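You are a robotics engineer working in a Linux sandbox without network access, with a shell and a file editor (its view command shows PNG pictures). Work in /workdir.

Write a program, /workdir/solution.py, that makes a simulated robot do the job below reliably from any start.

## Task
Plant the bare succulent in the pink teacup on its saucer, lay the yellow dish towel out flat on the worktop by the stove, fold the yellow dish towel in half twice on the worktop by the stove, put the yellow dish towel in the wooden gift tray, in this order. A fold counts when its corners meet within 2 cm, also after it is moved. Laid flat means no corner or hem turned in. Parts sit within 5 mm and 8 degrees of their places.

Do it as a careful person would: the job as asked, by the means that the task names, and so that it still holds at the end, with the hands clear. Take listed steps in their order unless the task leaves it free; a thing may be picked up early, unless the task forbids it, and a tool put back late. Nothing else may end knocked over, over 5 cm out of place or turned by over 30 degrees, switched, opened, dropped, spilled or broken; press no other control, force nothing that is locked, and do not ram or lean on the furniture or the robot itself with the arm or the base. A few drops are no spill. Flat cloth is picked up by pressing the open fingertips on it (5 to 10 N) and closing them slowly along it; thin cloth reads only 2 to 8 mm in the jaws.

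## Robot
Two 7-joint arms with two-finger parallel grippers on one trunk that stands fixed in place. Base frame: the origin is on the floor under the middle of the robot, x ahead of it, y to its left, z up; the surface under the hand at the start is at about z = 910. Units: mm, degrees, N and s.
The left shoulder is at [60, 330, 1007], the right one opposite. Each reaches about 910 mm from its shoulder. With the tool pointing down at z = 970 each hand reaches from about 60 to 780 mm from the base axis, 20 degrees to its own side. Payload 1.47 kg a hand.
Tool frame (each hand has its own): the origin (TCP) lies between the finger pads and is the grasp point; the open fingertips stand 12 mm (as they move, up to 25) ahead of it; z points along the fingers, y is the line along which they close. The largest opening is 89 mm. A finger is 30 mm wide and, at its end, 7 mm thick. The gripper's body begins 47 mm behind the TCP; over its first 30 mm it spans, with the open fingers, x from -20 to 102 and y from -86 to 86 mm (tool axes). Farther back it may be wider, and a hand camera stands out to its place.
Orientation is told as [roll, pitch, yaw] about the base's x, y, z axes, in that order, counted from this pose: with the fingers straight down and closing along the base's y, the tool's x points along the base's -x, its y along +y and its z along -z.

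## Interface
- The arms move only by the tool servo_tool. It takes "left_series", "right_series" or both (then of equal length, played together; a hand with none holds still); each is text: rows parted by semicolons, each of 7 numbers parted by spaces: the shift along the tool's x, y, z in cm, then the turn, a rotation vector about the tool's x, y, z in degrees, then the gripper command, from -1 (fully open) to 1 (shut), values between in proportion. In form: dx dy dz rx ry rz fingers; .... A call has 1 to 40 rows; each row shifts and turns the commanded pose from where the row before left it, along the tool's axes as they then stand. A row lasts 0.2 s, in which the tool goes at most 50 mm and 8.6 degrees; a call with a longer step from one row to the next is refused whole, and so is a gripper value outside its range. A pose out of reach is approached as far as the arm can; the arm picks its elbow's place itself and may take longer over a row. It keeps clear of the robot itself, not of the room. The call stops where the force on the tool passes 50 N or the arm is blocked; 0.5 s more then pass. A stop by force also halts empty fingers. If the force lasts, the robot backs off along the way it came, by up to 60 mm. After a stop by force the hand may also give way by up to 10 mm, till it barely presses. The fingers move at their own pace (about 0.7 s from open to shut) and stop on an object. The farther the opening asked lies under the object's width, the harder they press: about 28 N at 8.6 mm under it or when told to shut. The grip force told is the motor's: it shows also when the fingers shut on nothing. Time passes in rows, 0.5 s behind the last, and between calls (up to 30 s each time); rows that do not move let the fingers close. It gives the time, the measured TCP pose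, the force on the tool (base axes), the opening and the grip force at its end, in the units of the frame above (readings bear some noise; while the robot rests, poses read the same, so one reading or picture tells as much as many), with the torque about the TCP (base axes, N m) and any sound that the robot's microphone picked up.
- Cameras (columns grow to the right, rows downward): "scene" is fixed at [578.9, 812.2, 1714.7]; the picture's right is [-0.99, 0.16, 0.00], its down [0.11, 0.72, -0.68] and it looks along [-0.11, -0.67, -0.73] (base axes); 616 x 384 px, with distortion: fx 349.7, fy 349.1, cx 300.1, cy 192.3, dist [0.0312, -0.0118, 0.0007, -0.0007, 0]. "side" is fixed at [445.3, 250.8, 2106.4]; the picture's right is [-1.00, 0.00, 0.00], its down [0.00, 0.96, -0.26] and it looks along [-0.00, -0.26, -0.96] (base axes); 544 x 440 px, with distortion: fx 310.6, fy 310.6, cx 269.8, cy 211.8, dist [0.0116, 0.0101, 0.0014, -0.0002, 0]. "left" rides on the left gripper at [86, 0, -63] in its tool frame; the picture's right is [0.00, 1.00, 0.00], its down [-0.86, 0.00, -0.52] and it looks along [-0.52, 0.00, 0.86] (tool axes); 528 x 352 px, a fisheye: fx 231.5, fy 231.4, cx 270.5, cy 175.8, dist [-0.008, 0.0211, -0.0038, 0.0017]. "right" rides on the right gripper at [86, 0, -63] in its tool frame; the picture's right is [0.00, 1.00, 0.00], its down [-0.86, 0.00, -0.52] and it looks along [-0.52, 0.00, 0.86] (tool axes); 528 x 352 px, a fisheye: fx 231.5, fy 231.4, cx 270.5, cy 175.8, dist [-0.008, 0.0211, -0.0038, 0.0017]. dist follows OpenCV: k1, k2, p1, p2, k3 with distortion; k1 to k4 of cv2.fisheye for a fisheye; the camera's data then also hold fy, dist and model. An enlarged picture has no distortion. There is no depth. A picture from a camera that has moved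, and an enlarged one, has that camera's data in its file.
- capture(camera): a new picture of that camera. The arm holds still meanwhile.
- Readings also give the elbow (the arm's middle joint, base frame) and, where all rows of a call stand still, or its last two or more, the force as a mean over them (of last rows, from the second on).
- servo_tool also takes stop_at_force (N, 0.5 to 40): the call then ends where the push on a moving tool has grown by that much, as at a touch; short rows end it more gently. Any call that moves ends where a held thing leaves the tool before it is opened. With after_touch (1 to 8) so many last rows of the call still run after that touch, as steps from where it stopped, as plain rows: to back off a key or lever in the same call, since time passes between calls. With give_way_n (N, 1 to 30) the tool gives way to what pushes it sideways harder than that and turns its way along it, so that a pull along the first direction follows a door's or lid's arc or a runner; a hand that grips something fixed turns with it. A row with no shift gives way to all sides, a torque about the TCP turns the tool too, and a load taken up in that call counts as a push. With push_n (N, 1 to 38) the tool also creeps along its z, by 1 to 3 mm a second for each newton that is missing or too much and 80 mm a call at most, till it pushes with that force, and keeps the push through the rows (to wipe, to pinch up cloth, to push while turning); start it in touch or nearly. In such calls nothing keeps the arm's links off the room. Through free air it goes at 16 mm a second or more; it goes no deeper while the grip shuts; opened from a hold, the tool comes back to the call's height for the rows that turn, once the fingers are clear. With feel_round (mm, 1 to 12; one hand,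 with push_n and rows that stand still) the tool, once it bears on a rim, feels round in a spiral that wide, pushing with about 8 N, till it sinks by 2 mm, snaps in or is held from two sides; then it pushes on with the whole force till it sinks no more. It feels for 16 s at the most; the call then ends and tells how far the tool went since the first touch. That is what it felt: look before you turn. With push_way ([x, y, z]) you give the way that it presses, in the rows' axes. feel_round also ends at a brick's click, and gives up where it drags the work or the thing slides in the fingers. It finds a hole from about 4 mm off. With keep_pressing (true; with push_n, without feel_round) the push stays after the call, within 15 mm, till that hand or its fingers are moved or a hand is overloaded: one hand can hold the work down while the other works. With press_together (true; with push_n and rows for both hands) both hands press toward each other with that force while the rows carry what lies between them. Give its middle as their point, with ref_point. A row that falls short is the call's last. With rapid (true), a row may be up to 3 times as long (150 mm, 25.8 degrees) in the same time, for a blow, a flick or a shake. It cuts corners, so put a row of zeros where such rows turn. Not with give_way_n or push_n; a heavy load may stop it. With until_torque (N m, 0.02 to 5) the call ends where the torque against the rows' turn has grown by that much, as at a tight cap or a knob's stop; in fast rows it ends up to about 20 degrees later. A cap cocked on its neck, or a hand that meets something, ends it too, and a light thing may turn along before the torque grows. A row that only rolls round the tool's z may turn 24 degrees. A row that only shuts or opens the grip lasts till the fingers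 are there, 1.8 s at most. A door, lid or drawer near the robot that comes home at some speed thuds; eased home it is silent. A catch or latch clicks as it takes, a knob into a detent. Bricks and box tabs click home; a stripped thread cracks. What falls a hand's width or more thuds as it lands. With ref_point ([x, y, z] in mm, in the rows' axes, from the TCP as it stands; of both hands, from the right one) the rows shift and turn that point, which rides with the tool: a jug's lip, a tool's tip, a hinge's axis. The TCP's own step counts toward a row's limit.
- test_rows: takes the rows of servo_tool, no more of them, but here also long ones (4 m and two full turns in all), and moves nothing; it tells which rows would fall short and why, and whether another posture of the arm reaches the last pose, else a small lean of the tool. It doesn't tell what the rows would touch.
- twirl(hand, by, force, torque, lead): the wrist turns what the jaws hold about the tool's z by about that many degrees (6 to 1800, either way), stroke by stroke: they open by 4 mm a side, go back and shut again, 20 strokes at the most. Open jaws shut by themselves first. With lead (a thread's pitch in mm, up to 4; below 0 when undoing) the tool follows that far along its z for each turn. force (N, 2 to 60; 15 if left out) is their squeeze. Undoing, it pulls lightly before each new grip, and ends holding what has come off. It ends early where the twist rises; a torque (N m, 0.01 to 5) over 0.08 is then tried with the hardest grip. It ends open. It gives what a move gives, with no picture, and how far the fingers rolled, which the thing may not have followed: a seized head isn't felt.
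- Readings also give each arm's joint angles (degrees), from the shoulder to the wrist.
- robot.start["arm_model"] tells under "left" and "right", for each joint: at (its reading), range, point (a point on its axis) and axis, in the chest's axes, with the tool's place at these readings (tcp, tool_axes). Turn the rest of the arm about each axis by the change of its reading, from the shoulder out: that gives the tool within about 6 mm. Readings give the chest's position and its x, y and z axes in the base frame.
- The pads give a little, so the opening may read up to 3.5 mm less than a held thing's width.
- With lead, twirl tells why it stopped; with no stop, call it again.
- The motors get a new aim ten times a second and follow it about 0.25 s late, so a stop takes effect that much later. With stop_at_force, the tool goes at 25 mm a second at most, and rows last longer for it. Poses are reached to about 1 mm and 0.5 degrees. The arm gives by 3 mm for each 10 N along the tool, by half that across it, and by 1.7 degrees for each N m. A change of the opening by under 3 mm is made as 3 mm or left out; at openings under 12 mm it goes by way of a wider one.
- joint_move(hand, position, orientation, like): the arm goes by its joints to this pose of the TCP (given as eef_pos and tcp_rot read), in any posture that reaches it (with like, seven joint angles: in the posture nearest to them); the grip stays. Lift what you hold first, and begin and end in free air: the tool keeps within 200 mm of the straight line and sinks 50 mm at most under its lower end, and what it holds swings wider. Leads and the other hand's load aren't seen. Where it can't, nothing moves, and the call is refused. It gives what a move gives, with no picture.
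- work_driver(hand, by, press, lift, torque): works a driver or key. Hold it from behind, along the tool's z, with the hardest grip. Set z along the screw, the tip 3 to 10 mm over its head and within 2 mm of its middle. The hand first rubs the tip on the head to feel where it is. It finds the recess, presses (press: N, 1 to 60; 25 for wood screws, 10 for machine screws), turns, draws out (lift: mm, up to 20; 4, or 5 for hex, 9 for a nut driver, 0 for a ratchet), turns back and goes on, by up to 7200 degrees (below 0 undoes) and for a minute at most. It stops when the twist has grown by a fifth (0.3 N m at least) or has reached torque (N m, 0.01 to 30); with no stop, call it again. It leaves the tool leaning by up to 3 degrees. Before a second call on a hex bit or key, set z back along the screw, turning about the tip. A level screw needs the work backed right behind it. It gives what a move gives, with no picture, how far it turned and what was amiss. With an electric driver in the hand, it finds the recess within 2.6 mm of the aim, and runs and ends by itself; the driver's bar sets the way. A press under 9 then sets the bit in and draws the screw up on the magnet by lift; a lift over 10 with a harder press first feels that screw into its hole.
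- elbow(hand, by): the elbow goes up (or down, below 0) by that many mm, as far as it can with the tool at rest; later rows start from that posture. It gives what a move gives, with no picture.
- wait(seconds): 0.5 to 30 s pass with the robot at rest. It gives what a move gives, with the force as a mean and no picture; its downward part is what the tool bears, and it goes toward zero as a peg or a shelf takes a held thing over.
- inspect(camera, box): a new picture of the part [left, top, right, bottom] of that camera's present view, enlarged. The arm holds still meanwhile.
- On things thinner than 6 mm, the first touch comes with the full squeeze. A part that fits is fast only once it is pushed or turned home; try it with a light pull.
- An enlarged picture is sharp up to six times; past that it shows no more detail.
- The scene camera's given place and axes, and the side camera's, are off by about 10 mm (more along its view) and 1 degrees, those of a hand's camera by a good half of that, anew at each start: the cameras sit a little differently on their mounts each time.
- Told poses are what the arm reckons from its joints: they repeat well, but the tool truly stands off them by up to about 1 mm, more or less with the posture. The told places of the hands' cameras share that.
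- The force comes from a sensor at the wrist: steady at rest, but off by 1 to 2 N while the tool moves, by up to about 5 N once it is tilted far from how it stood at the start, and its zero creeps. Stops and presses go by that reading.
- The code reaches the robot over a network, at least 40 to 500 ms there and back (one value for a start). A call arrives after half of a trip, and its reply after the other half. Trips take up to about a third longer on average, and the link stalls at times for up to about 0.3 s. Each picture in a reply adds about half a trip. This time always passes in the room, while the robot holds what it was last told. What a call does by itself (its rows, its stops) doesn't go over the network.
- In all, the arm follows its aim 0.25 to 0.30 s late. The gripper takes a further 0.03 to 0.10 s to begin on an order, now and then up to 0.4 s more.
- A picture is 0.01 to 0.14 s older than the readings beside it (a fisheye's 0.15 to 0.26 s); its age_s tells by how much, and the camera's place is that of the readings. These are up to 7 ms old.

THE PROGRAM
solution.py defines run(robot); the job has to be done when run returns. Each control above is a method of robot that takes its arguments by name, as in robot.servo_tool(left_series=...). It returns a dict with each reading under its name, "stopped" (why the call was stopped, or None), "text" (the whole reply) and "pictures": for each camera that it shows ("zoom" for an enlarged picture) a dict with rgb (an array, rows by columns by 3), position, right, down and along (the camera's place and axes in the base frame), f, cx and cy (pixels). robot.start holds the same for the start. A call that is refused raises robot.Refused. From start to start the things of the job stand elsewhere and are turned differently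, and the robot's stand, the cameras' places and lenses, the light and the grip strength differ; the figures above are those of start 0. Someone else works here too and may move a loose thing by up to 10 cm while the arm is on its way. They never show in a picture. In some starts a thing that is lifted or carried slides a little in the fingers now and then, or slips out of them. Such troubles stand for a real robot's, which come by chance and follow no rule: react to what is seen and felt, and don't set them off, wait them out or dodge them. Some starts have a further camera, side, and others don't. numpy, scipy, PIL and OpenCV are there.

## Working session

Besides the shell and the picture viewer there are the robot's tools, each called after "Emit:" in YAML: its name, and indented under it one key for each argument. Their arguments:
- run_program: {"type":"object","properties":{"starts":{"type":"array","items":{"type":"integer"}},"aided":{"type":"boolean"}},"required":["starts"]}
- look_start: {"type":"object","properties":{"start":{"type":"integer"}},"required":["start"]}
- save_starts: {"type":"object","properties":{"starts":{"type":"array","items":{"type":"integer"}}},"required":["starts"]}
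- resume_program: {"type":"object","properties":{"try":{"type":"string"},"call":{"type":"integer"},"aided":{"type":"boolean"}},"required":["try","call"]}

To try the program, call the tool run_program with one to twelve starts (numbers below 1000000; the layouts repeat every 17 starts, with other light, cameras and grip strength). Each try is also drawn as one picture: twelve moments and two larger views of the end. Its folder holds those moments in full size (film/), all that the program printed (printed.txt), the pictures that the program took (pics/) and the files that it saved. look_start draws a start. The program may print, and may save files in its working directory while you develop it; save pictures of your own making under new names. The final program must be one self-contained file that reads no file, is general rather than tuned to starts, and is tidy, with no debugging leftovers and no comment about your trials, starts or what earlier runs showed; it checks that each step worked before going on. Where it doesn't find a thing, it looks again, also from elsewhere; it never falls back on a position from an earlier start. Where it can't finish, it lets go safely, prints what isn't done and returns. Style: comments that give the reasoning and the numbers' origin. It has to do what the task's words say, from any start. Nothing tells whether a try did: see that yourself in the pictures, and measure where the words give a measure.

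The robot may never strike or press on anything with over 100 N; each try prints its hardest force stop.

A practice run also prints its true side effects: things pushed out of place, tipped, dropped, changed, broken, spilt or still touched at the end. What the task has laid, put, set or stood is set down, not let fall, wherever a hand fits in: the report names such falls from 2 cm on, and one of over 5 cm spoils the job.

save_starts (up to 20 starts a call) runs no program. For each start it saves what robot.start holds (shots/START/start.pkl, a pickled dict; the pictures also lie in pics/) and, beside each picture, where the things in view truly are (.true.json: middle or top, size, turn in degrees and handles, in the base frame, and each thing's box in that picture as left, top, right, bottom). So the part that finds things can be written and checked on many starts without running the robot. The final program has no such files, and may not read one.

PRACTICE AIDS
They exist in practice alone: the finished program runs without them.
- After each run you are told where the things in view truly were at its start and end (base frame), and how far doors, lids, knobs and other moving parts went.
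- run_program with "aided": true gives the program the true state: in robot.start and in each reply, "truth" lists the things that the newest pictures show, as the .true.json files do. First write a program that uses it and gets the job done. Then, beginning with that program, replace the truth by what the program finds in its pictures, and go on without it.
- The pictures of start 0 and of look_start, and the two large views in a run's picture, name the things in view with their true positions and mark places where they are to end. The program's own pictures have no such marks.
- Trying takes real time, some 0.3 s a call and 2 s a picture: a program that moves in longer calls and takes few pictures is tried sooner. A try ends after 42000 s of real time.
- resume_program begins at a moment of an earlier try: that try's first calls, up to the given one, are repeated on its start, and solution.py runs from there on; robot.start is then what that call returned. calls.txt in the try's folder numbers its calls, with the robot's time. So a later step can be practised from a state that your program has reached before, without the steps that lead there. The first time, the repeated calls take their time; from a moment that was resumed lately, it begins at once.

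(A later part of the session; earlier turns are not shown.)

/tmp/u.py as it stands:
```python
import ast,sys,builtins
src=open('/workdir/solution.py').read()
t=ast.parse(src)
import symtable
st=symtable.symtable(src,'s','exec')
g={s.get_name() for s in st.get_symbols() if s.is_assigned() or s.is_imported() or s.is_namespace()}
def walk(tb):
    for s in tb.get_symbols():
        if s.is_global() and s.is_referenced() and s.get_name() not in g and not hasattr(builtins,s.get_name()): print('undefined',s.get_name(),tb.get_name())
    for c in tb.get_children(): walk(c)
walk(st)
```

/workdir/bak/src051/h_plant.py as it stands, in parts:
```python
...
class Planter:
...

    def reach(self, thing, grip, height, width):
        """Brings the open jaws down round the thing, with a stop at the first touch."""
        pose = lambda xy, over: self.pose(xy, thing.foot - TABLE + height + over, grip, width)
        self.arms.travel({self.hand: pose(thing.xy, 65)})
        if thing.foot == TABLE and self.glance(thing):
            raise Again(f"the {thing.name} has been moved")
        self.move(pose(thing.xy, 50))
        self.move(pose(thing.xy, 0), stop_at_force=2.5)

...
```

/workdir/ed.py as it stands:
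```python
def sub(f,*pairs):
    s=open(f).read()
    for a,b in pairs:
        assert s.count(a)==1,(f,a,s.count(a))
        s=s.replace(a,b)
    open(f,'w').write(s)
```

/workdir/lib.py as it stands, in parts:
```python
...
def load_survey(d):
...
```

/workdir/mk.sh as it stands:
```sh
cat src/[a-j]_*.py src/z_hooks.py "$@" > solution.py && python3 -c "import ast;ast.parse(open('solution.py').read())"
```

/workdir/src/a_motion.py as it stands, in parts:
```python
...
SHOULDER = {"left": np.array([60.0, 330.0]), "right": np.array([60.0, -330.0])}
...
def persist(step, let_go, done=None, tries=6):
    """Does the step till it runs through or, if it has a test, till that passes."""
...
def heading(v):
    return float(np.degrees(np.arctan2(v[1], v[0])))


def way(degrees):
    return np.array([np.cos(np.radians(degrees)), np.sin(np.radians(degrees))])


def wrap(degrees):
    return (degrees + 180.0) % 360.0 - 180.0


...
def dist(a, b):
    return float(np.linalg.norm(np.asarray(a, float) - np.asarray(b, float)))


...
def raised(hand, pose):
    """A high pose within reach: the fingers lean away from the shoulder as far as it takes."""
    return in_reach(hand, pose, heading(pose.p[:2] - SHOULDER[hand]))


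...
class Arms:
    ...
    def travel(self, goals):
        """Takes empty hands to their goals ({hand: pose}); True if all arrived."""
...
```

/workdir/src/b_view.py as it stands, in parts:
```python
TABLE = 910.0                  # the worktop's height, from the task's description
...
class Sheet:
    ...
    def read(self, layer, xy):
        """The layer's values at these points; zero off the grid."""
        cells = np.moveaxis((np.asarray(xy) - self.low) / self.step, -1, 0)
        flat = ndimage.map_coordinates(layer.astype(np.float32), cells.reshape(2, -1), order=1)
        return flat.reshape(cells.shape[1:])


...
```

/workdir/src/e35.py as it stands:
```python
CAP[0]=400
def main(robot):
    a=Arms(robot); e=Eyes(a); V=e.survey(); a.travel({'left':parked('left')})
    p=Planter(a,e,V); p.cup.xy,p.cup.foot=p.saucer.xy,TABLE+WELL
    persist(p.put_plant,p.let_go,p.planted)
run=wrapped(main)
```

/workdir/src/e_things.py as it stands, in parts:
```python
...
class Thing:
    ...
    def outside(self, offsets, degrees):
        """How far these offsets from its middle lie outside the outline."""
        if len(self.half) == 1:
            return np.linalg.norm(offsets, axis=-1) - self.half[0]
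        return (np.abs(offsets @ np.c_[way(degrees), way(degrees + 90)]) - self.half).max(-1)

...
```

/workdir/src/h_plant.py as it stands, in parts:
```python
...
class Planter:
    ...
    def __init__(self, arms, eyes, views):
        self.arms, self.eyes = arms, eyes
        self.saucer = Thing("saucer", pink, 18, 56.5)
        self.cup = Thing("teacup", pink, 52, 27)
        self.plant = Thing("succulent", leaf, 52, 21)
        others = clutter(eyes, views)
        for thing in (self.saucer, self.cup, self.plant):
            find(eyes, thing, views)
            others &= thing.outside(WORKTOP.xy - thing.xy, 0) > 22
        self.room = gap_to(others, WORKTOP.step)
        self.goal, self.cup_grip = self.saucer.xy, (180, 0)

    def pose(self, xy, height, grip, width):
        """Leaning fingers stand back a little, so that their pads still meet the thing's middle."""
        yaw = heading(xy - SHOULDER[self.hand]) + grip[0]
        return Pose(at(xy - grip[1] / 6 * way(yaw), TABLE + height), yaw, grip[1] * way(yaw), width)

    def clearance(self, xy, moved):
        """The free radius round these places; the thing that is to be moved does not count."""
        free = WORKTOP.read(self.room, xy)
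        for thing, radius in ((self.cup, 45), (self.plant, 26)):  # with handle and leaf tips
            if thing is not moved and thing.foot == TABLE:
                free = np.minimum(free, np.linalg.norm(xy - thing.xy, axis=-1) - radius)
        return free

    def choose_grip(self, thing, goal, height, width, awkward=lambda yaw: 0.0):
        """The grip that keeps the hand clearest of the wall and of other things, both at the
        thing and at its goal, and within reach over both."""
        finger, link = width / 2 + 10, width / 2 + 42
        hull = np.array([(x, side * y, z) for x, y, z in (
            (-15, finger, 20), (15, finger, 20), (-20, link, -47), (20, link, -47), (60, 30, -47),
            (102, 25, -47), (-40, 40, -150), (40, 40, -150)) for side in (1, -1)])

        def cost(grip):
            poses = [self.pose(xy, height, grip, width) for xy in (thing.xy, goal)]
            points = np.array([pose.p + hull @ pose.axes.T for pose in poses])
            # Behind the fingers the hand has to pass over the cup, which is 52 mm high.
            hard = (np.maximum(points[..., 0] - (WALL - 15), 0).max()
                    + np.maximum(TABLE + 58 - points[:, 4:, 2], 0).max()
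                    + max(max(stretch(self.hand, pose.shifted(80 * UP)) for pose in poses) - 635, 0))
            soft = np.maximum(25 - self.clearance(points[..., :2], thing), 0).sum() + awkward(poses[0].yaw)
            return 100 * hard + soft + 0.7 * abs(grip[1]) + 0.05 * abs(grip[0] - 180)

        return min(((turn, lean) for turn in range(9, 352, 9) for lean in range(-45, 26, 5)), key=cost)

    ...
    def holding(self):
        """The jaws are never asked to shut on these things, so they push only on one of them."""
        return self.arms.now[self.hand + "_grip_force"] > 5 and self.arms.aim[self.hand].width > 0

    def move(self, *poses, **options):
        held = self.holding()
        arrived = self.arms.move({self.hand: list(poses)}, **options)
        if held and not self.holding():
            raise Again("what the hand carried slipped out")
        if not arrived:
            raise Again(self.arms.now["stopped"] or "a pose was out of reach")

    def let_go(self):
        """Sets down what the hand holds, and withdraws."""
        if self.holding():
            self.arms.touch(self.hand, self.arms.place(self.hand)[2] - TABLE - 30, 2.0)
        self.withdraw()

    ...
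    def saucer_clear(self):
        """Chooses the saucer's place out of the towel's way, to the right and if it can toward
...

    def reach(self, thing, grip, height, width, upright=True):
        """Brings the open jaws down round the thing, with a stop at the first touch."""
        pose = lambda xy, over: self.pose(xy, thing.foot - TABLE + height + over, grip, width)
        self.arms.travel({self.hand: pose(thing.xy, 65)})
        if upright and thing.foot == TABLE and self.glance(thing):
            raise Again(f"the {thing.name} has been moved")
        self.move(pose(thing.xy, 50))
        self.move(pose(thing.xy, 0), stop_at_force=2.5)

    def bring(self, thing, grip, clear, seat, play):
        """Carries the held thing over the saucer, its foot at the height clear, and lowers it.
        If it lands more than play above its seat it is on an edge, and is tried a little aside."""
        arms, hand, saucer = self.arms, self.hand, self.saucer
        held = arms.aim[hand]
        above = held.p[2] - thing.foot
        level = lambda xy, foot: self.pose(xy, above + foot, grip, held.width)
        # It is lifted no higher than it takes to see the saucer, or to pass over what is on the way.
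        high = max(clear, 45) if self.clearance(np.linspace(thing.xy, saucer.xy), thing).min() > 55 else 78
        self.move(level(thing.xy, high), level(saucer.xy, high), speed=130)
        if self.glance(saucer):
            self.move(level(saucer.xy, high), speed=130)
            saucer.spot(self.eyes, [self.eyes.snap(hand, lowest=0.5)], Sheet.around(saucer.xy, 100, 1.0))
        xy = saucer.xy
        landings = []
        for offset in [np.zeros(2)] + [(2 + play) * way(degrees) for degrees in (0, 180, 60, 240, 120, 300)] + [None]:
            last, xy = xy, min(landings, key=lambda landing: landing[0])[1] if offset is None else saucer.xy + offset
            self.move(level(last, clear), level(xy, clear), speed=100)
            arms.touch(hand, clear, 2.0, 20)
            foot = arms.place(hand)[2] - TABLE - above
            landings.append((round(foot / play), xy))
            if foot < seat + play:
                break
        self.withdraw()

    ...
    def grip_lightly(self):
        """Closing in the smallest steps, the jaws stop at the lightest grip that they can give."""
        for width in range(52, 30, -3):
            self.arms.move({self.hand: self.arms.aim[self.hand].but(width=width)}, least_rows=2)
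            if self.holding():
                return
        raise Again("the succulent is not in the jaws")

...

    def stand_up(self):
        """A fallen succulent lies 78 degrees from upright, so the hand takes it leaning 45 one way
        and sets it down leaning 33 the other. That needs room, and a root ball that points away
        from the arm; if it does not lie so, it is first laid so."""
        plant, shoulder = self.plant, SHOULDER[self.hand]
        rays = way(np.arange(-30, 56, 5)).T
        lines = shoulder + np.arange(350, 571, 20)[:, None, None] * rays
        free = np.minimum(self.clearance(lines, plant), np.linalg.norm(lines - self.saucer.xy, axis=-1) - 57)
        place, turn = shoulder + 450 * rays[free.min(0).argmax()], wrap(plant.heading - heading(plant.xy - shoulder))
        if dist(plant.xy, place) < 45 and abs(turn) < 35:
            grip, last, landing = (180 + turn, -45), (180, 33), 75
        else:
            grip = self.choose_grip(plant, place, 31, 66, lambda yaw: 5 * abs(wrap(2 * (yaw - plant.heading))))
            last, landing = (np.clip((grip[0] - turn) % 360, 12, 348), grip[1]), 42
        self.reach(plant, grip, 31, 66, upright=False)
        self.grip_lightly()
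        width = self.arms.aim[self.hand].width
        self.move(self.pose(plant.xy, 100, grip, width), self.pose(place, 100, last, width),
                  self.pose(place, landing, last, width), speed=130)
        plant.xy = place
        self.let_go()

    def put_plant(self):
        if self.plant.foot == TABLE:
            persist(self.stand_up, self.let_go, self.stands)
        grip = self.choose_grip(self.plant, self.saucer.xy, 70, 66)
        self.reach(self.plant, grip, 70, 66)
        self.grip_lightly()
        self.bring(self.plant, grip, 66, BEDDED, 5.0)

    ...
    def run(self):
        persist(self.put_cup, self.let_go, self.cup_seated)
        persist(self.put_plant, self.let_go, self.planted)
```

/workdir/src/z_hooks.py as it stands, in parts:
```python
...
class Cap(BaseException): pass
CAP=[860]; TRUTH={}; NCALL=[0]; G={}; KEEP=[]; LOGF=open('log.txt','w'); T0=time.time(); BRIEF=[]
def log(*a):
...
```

```bash
cd /workdir; cut -c1-260 runs/054_start0/log.txt; ls runs/054_start0/pics | grep png | tr '\n' ' '
```

```text
#13 t114 spot saucer 0.75 [ 561. -358.] err [-1.  2.]
#13 t114 spot teacup 0.28 None False
#15 t118 spot teacup 0.37 [ 585. -328.] err [24.5 32.2]
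#15 t118 spot succulent 0.43 [ 765. -370.] err [-10.   3.]
#18 t120 spot saucer 0.81 [ 560. -360.] err [-2.  0.]
#18 t120 spot succulent 0.00 [ 765. -370.] False
#18 t120 planted False [205. -10.]
#21 t123 spot succulent 0.43 [ 780. -375.] err [ 5. -2.]
#21 t123 >> LIES
#21 t123 stands [ 791.2 -377.4] 174.0 {'name': 'bare succulent', 'centre': [775.0, -373.0, 931.0], 'size': [48.0, 48.0, 70.0], 'yaw': -80.0, 'tilt': 79, 'foot_top_z': [894.0, 968.0]}
#21 t123 choose_grip succulent (9, 15) to [ 482.9 -176.1]
#27 t139 STOP _dmove stopped in row 8 (right hand): the held thing left the tool; the commanded pose is now the measured one
#27 t139 >> AGAIN(stand_up:what the hand carried slipped out)
#31 t145 spot succulent 0.38 [ 750.2 -473.4] err [7.2 1.6]
#34 t147 spot succulent 0.38 [ 746.2 -480.4] err [ 3.2 -5.4]
#34 t147 >> LIES
#34 t147 stands [ 751.4 -489.8] 134.0 {'name': 'bare succulent', 'centre': [743.0, -475.0, 931.0], 'size': [48.0, 48.0, 70.0], 'yaw': -21.0, 'tilt': 79, 'foot_top_z': [898.0, 964.0]}
#34 t147 choose_grip succulent (144, -35) to [ 482.9 -176.1]
#35 t150 STOP _dmove stopped in row 12 (right hand): the force on the tool passed its limit at 109 N (the readings are from after the stop); the commanded pose is now the 
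#36 t152 STOP _dmove stopped in row 2 (right hand): the force on the tool passed its limit at 67 N (the readings are from after the stop); the commanded pose is now the me
#36 t152 >> AGAIN(reach:stopped in row 2 (right hand): the force on t)
#40 t157 spot succulent 0.09 [ 751.4 -489.8] False
#42 t159 spot succulent 0.47 [ 636. -298.] err [-3.  1.]
#45 t161 spot succulent 0.40 [ 633. -290.] err [-6.  9.]
#45 t161 >> LIES
#45 t161 stands [ 631.9 -280.1] 298.0 {'name': 'bare succulent', 'centre': [639.0, -299.0, 931.0], 'size': [48.0, 48.0, 70.0], 'yaw': -177.0, 'tilt': 79, 'foot_top_z': [891.0, 971.0]}
#45 t161 choose_grip succulent (117, 0) to [ 482.9 -176.1]
#53 t178 touch [ 483.4 -175.7  941. ] False [-0.2 -0.4  2. ]
#57 t183 spot succulent 0.42 [ 491.9 -173.1] err [-15.1  -3.1]
#57 t183 >> LIES
#57 t183 stands [ 485.1 -174.4] 20.0 {'name': 'bare succulent', 'centre': [507.0, -170.0, 930.0], 'size': [48.0, 48.0, 70.0], 'yaw': -90.0, 'tilt': 79, 'foot_top_z': [891.0, 970.0]}
#64 t196 STOP _dmove stopped in row 5 (right hand): the held thing left the tool; the commanded pose is now the measured one
#64 t196 >> AGAIN(stand_up:what the hand carried slipped out)
#68 t200 spot succulent 0.43 [ 475.1 -205.4] err [-11.9   1.6]
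#71 t202 spot succulent 0.44 [ 474.1 -208.4] err [-12.9  -1.4]
#71 t202 >> LIES
#71 t202 stands [ 466.2 -211.1] 6.0 {'name': 'bare succulent', 'centre': [487.0, -207.0, 931.0], 'size': [48.0, 48.0, 70.0], 'yaw': 119.0, 'tilt': 79, 'foot_top_z': [892.0, 970.0]}
#79 t217 touch [ 488.6 -174.5  976. ] True [-0.1 -0.1 -0.4]
#84 t223 spot succulent 0.63 [ 483.9 -173.1] err [-2.1 -0.1]
#84 t223 choose_grip succulent (180, 0) to [ 560. -360.]
#86 t226 spot succulent 0.63 [ 480.9 -173.1] err [-5.1 -0.1]
#91 t233 grip 47.6 17.6 46.0
#93 t236 spot saucer 0.66 [ 561. -361.] err [-1. -1.]
#95 t241 touch [ 560.3 -360.3  997.5] True [0.  0.1 0.5]
#100 t246 spot saucer 0.80 [ 559. -360.] err [-3.  0.]
#100 t246 spot succulent 0.78 [ 560. -360.] err [-2.  0.]
#100 t246 >> planted 1.5 1.5 tilt 0 0
#100 t246 planted True [1. 0.]
080_left.png 081_right.png 085_left.png 086_right.png 090_left.png 091_right.png 095_right.png 098_right.png 099_zoom.png 101_right.png 102_zoom.png 113_right.png 114_zoom.png 117_right.png 118_zoom.png 124_right.png 125_zoom.png 127_right.png 129_right.png 130_zoom.png 143_right.png 144_zoom.png 156_right.png 157_zoom.png 159_right.png 160_zoom.png 174_right.png 175_zoom.png 177_right.png 185_right.png 191_right.png 192_zoom.png 
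```

View /workdir/runs/054_start0/film.png

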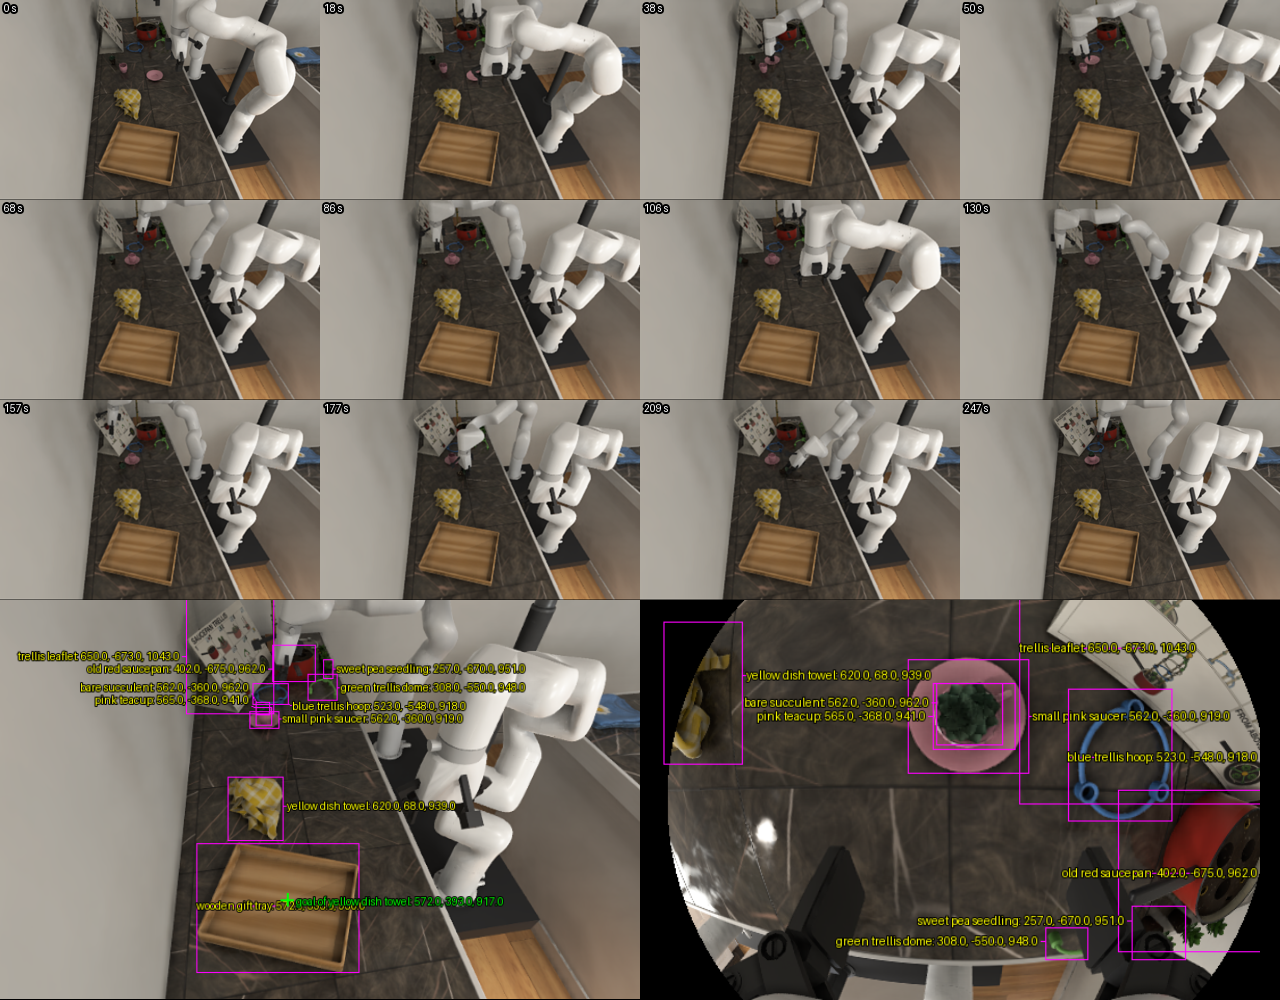

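```bash
cd /workdir && cp src/h_plant.py bak/h_plant054.py && python3 - <<'E'
from ed import sub
s=open('src/h_plant.py').read()
a=s.index('    def stand_up(self):'); b=s.index('    def put_plant(self):')
s=s[:a]+'''    def stand_up(self):
        """A fallen succulent lies 78 degrees from upright, so the hand takes it leaning 45 one way
        and sets it down leaning 33 the other. That needs room, and a root ball that points away
        from the arm; if it does not lie so, it is first laid so."""
        hand, plant, shoulder = self.hand, self.plant, SHOULDER[self.hand]
        free = lambda xy: np.minimum(self.clearance(xy, plant), self.saucer.outside(xy - self.saucer.xy, 0))
        rays = way(np.arange(-30, 56, 5)).T
        place = shoulder + 450 * rays[free(shoulder + np.arange(350, 571, 20)[:, None, None] * rays).min(0).argmax()]
        turn = wrap(plant.heading - heading(plant.xy - shoulder))
        if dist(plant.xy, place) < 45 and abs(turn) < 35:
            grip, last, heights = (180 + turn, -45), (180, 33), (55, 80, 75)
        else:
            grip = self.choose_grip(plant, place, 31, 66, lambda yaw: 2 * abs(wrap(2 * (yaw - plant.heading))))
            high = 50 if free(np.linspace(plant.xy, place)).min() > 55 else 100
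            last, heights = (np.clip((grip[0] - turn) % 360, 12, 348), grip[1]), (high, high, 42)
        # It may have rolled against something tall, so the hand feels its way down from high up.
        self.arms.travel({hand: raised(hand, self.pose(plant.xy, 240, grip, 66))})
        self.move(*[self.pose(plant.xy, height, grip, 66) for height in (100, 31)], stop_at_force=2.5)
        width = self.grip_lightly()
        self.move(self.pose(plant.xy, heights[0], grip, width),
                  *[self.pose(place, height, last, width) for height in heights[1:]], speed=130)
        plant.xy = place
        self.let_go()

'''+s[b:]
open('src/h_plant.py','w').write(s)
sub('src/h_plant.py',
("    def reach(self, thing, grip, height, width, upright=True):","    def reach(self, thing, grip, height, width):"),
("if upright and thing.foot == TABLE and","if thing.foot == TABLE and"),
('''        """Closing in the smallest steps, the jaws stop at the lightest grip that they can give."""''','''        """Closing in the smallest steps, the jaws stop at their lightest grip; gives its width."""'''),
("            if self.holding():\n                return\n","            if self.holding():\n                return width\n"),
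("persist(self.stand_up, self.let_go, self.stands)","persist(self.stand_up, self.let_go, self.stands, tries=10)"),
("persist(self.put_cup, self.let_go, self.cup_seated)","persist(self.put_cup, self.let_go, self.cup_seated, tries=8)"),
("persist(self.put_plant, self.let_go, self.planted)","persist(self.put_plant, self.let_go, self.planted, tries=8)"),
('''            soft = np.maximum(25 - self.clearance(points[..., :2], thing), 0).sum() + awkward(poses[0].yaw)
''','''            soft = (np.maximum(25 - self.clearance(points[..., :2], thing), 0) ** 2).sum() / 10 + awkward(poses[0].yaw)
'''))
E
cat > t24.py <<'E'
from lib import *
ns=dict(globals()); exec(open('bak/h_plant054.py').read(),ns); Old=ns['Planter']
seen=set()
for d in sorted(glob.glob('runs/05[13]_*'))[::-1]:
    n=int(d.split('start')[1])
    if n in seen: continue
    seen.add(n); e,V,T=load_survey(d); out=[]
    for C in (Old,Planter):
        p=C(None,e,V); p.look_at=lambda *a:None; p.saucer_clear(); g=p.goal
        a=p.choose_grip(p.saucer,g,30,0); p.saucer.xy=g
        h=T['pink teacup']['yaw']
        b=p.choose_grip(p.cup,g,38,80,lambda yaw: 10 * max(abs(wrap(2 * (yaw - h))) - 70, 0))
        lo=p.clearance(np.linspace(p.cup.xy,g),p.cup).min(); p.cup.foot=915
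        out.append((a,b,p.choose_grip(p.plant,g,70,66)))
    print(n,out[1],'SAME' if out[0]==out[1] else out[0],int(lo),int(p.clearance(np.linspace(p.plant.xy,g),p.plant).min()))
    if n==0:
        p.plant.xy=np.array([751.,-490]); print('  lying',p.clearance(p.plant.xy,p.plant),p.choose_grip(p.plant,np.array([483.,-176]),31,66,lambda yaw: 2 * abs(wrap(2 * (yaw - 134)))))
E
python3 t24.py
```

```text
9 ((153, 0), (45, 10), (297, 10)) ((153, 0), (27, 5), (297, 10)) 54 44
8 ((180, 0), (315, 10), (180, 0)) SAME 49 123
6 ((153, 0), (135, -10), (9, 15)) SAME 40 43
4 ((180, 0), (144, 0), (306, 15)) SAME 123 43
2 ((180, 0), (234, -35), (342, 10)) ((180, 0), (45, 0), (18, 10)) 63 43
16 ((117, 0), (234, -5), (180, 0)) ((117, 0), (234, -10), (180, 0)) 29 137
15 ((162, 0), (36, 10), (180, -5)) ((162, 0), (279, 0), (180, -5)) 51 51
13 ((180, 0), (81, 0), (153, -10)) SAME 57 44
12 ((198, 0), (90, 10), (180, -5)) ((198, 0), (81, 10), (180, -5)) 49 144
10 ((153, 0), (261, -40), (180, 0)) SAME 65 108
1 ((180, 0), (243, 0), (324, 25)) ((171, 0), (261, 0), (324, 25)) 49 43
0 ((189, 0), (270, 0), (171, -5)) ((153, 0), (270, 0), (171, -5)) 89 43
  lying 41.737896 (135, -35)
7 ((162, 0), (126, 0), (180, 0)) SAME 105 90
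5 ((234, 0), (135, 0), (180, 0)) SAME 106 131
3 ((180, 0), (198, -35), (135, 0)) ((180, 0), (198, -30), (135, 0)) 51 43
14 ((180, 0), (180, -5), (180, -5)) SAME 132 126
11 ((144, 0), (135, -25), (243, 0)) ((279, 0), (153, -25), (252, 0)) 7 72
```

```bash
cd /workdir && python3 - <<'E'
from ed import sub
sub('src/h_plant.py',
('''            soft = (np.maximum(25 - self.clearance(points[..., :2], thing), 0) ** 2).sum() / 10 + awkward(poses[0].yaw)
            return 100 * hard + soft + 0.7 * abs(grip[1]) + 0.05 * abs(grip[0] - 180)

        return min(((turn, lean) for turn in range(9, 352, 9) for lean in range(-45, 26, 5)), key=cost)
''','''            soft = np.maximum(25 - self.clearance(points[..., :2], thing), 0).sum() + awkward(poses[0].yaw)
            stale = sum(dist(xy, thing.xy) < 15 and abs(turn - grip[0]) < 30 for xy, turn in self.tried)
            return 100 * hard + soft + 50 * stale + 0.7 * abs(grip[1]) + 0.05 * abs(grip[0] - 180)

        best = min(((turn, lean) for turn in range(9, 352, 9) for lean in range(-45, 26, 5)), key=cost)
        self.tried.append((thing.xy, best[0]))
        return best
'''),
('''        thing and at its goal, and within reach over both."""''','''        thing and at its goal, and within reach over both. A retry prefers a new one."""'''),
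('''        self.goal, self.cup_grip = self.saucer.xy, (180, 0)
''','''        self.goal, self.cup_grip, self.tried = self.saucer.xy, (180, 0), []
'''),
("thing).min() > 55 else 78","thing).min() > 48 else 78"))
sub('src/z_hooks.py',("CAP=[860]","CAP=[900]"))
E
sed -i 's/if n==0:/if n==0:\n      for _ in range(4):/; s/^        p.plant.xy=np.array/        p.plant.xy=np.array/' t24.py; python3 t24.py | grep -v SAME; sh mk.sh src/e35.py; python3 /tmp/u.py
```

```text
  lying 41.737896 (144, -35)
  lying 41.737896 (144, -35)
  lying 41.737896 (144, -35)
  lying 41.737896 (144, -35)
```

Emit:
resume_program:
  try: "053_start0"
  call: 61
  aided: true

```text
start 0: the program ran to its end; ended at 235 s after 74 calls; force stops 0; side effects: none; picture: runs/055_start0/film.png
truly, at the start (base frame, mm): small pink saucer middle [423.0, -155.0, 919.0], turned -49.0 degrees; pink teacup middle [636.0, -259.0, 936.0], turned -49.0 degrees; bare succulent middle [704.0, -349.0, 945.0], turned -71.0 degrees; yellow dish towel middle [620.0, 68.0, 939.0], its own corners [[582.0, 206.0, 922.0], [647.0, 153.0, 911.0], [676.0, -35.0, 911.0], [571.0, 126.0, 948.0]], 17% lying open; worktop by the stove top [510.0, 0.0, 910.0], turned -90.0 degrees; tray top [572.0, 393.0, 917.0], turned -112.0 degrees; green trellis dome middle [308.0, -550.0, 948.0], turned -90.0 degrees; sweet pea seedling middle [257.0, -670.0, 951.0], turned -90.0 degrees; old red saucepan middle [402.0, -675.0, 962.0], turned -90.0 degrees; sweet pea seedling middle [257.0, -742.0, 951.0], turned -90.0 degrees; beaded cane middle [462.0, -895.0, 1060.0], turned -90.0 degrees; sweet pea seedling middle [257.0, -814.0, 951.0], turned -90.0 degrees; blue trellis hoop middle [526.0, -550.0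, 918.0], turned -90.0 degrees; beaded cane middle [462.0, -945.0, 1060.0], turned -90.0 degrees; yellow ball finial middle [252.0, -882.0, 929.0], turned -90.0 degrees; beaded cane middle [462.0, -995.0, 1060.0], turned -90.0 degrees
truly, at the end (base frame, mm): small pink saucer middle [562.0, -359.0, 919.0], turned -78.0 degrees; pink teacup middle [566.0, -369.0, 941.0], turned -68.0 degrees; bare succulent middle [562.0, -361.0, 962.0], turned 162.0 degrees; yellow dish towel middle [620.0, 68.0, 939.0], its own corners [[582.0, 206.0, 922.0], [647.0, 153.0, 911.0], [676.0, -35.0, 911.0], [571.0, 126.0, 948.0]], 17% lying open; worktop by the stove top [510.0, 0.0, 910.0], turned -90.0 degrees; tray top [572.0, 393.0, 917.0], turned -112.0 degrees; blue trellis hoop middle [526.0, -550.0, 918.0], turned -90.0 degrees; green trellis dome middle [308.0, -550.0, 948.0], turned -90.0 degrees; wooden gift tray middle [572.0, 393.0, 930.0], turned -112.0 degrees; old red saucepan middle [402.0, -675.0, 962.0], turned -90.0 degrees; sweet pea seedling middle [257.0, -670.0, 951.0], turned -90.0 degrees; trellis leaflet middle [716.0, -710.0, 1043.0], turned -90.0 degrees
LIES LIES planted 1.8 0.7 tilt 0 0 end[84/84/88] t234 rt353
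```

```bash
cd /workdir && sh mk.sh && python3 /tmp/u.py; mkdir -p bak/src056 && cp src/[a-j]_*.py src/z_hooks.py bak/src056/
```

```text
(no output)
```

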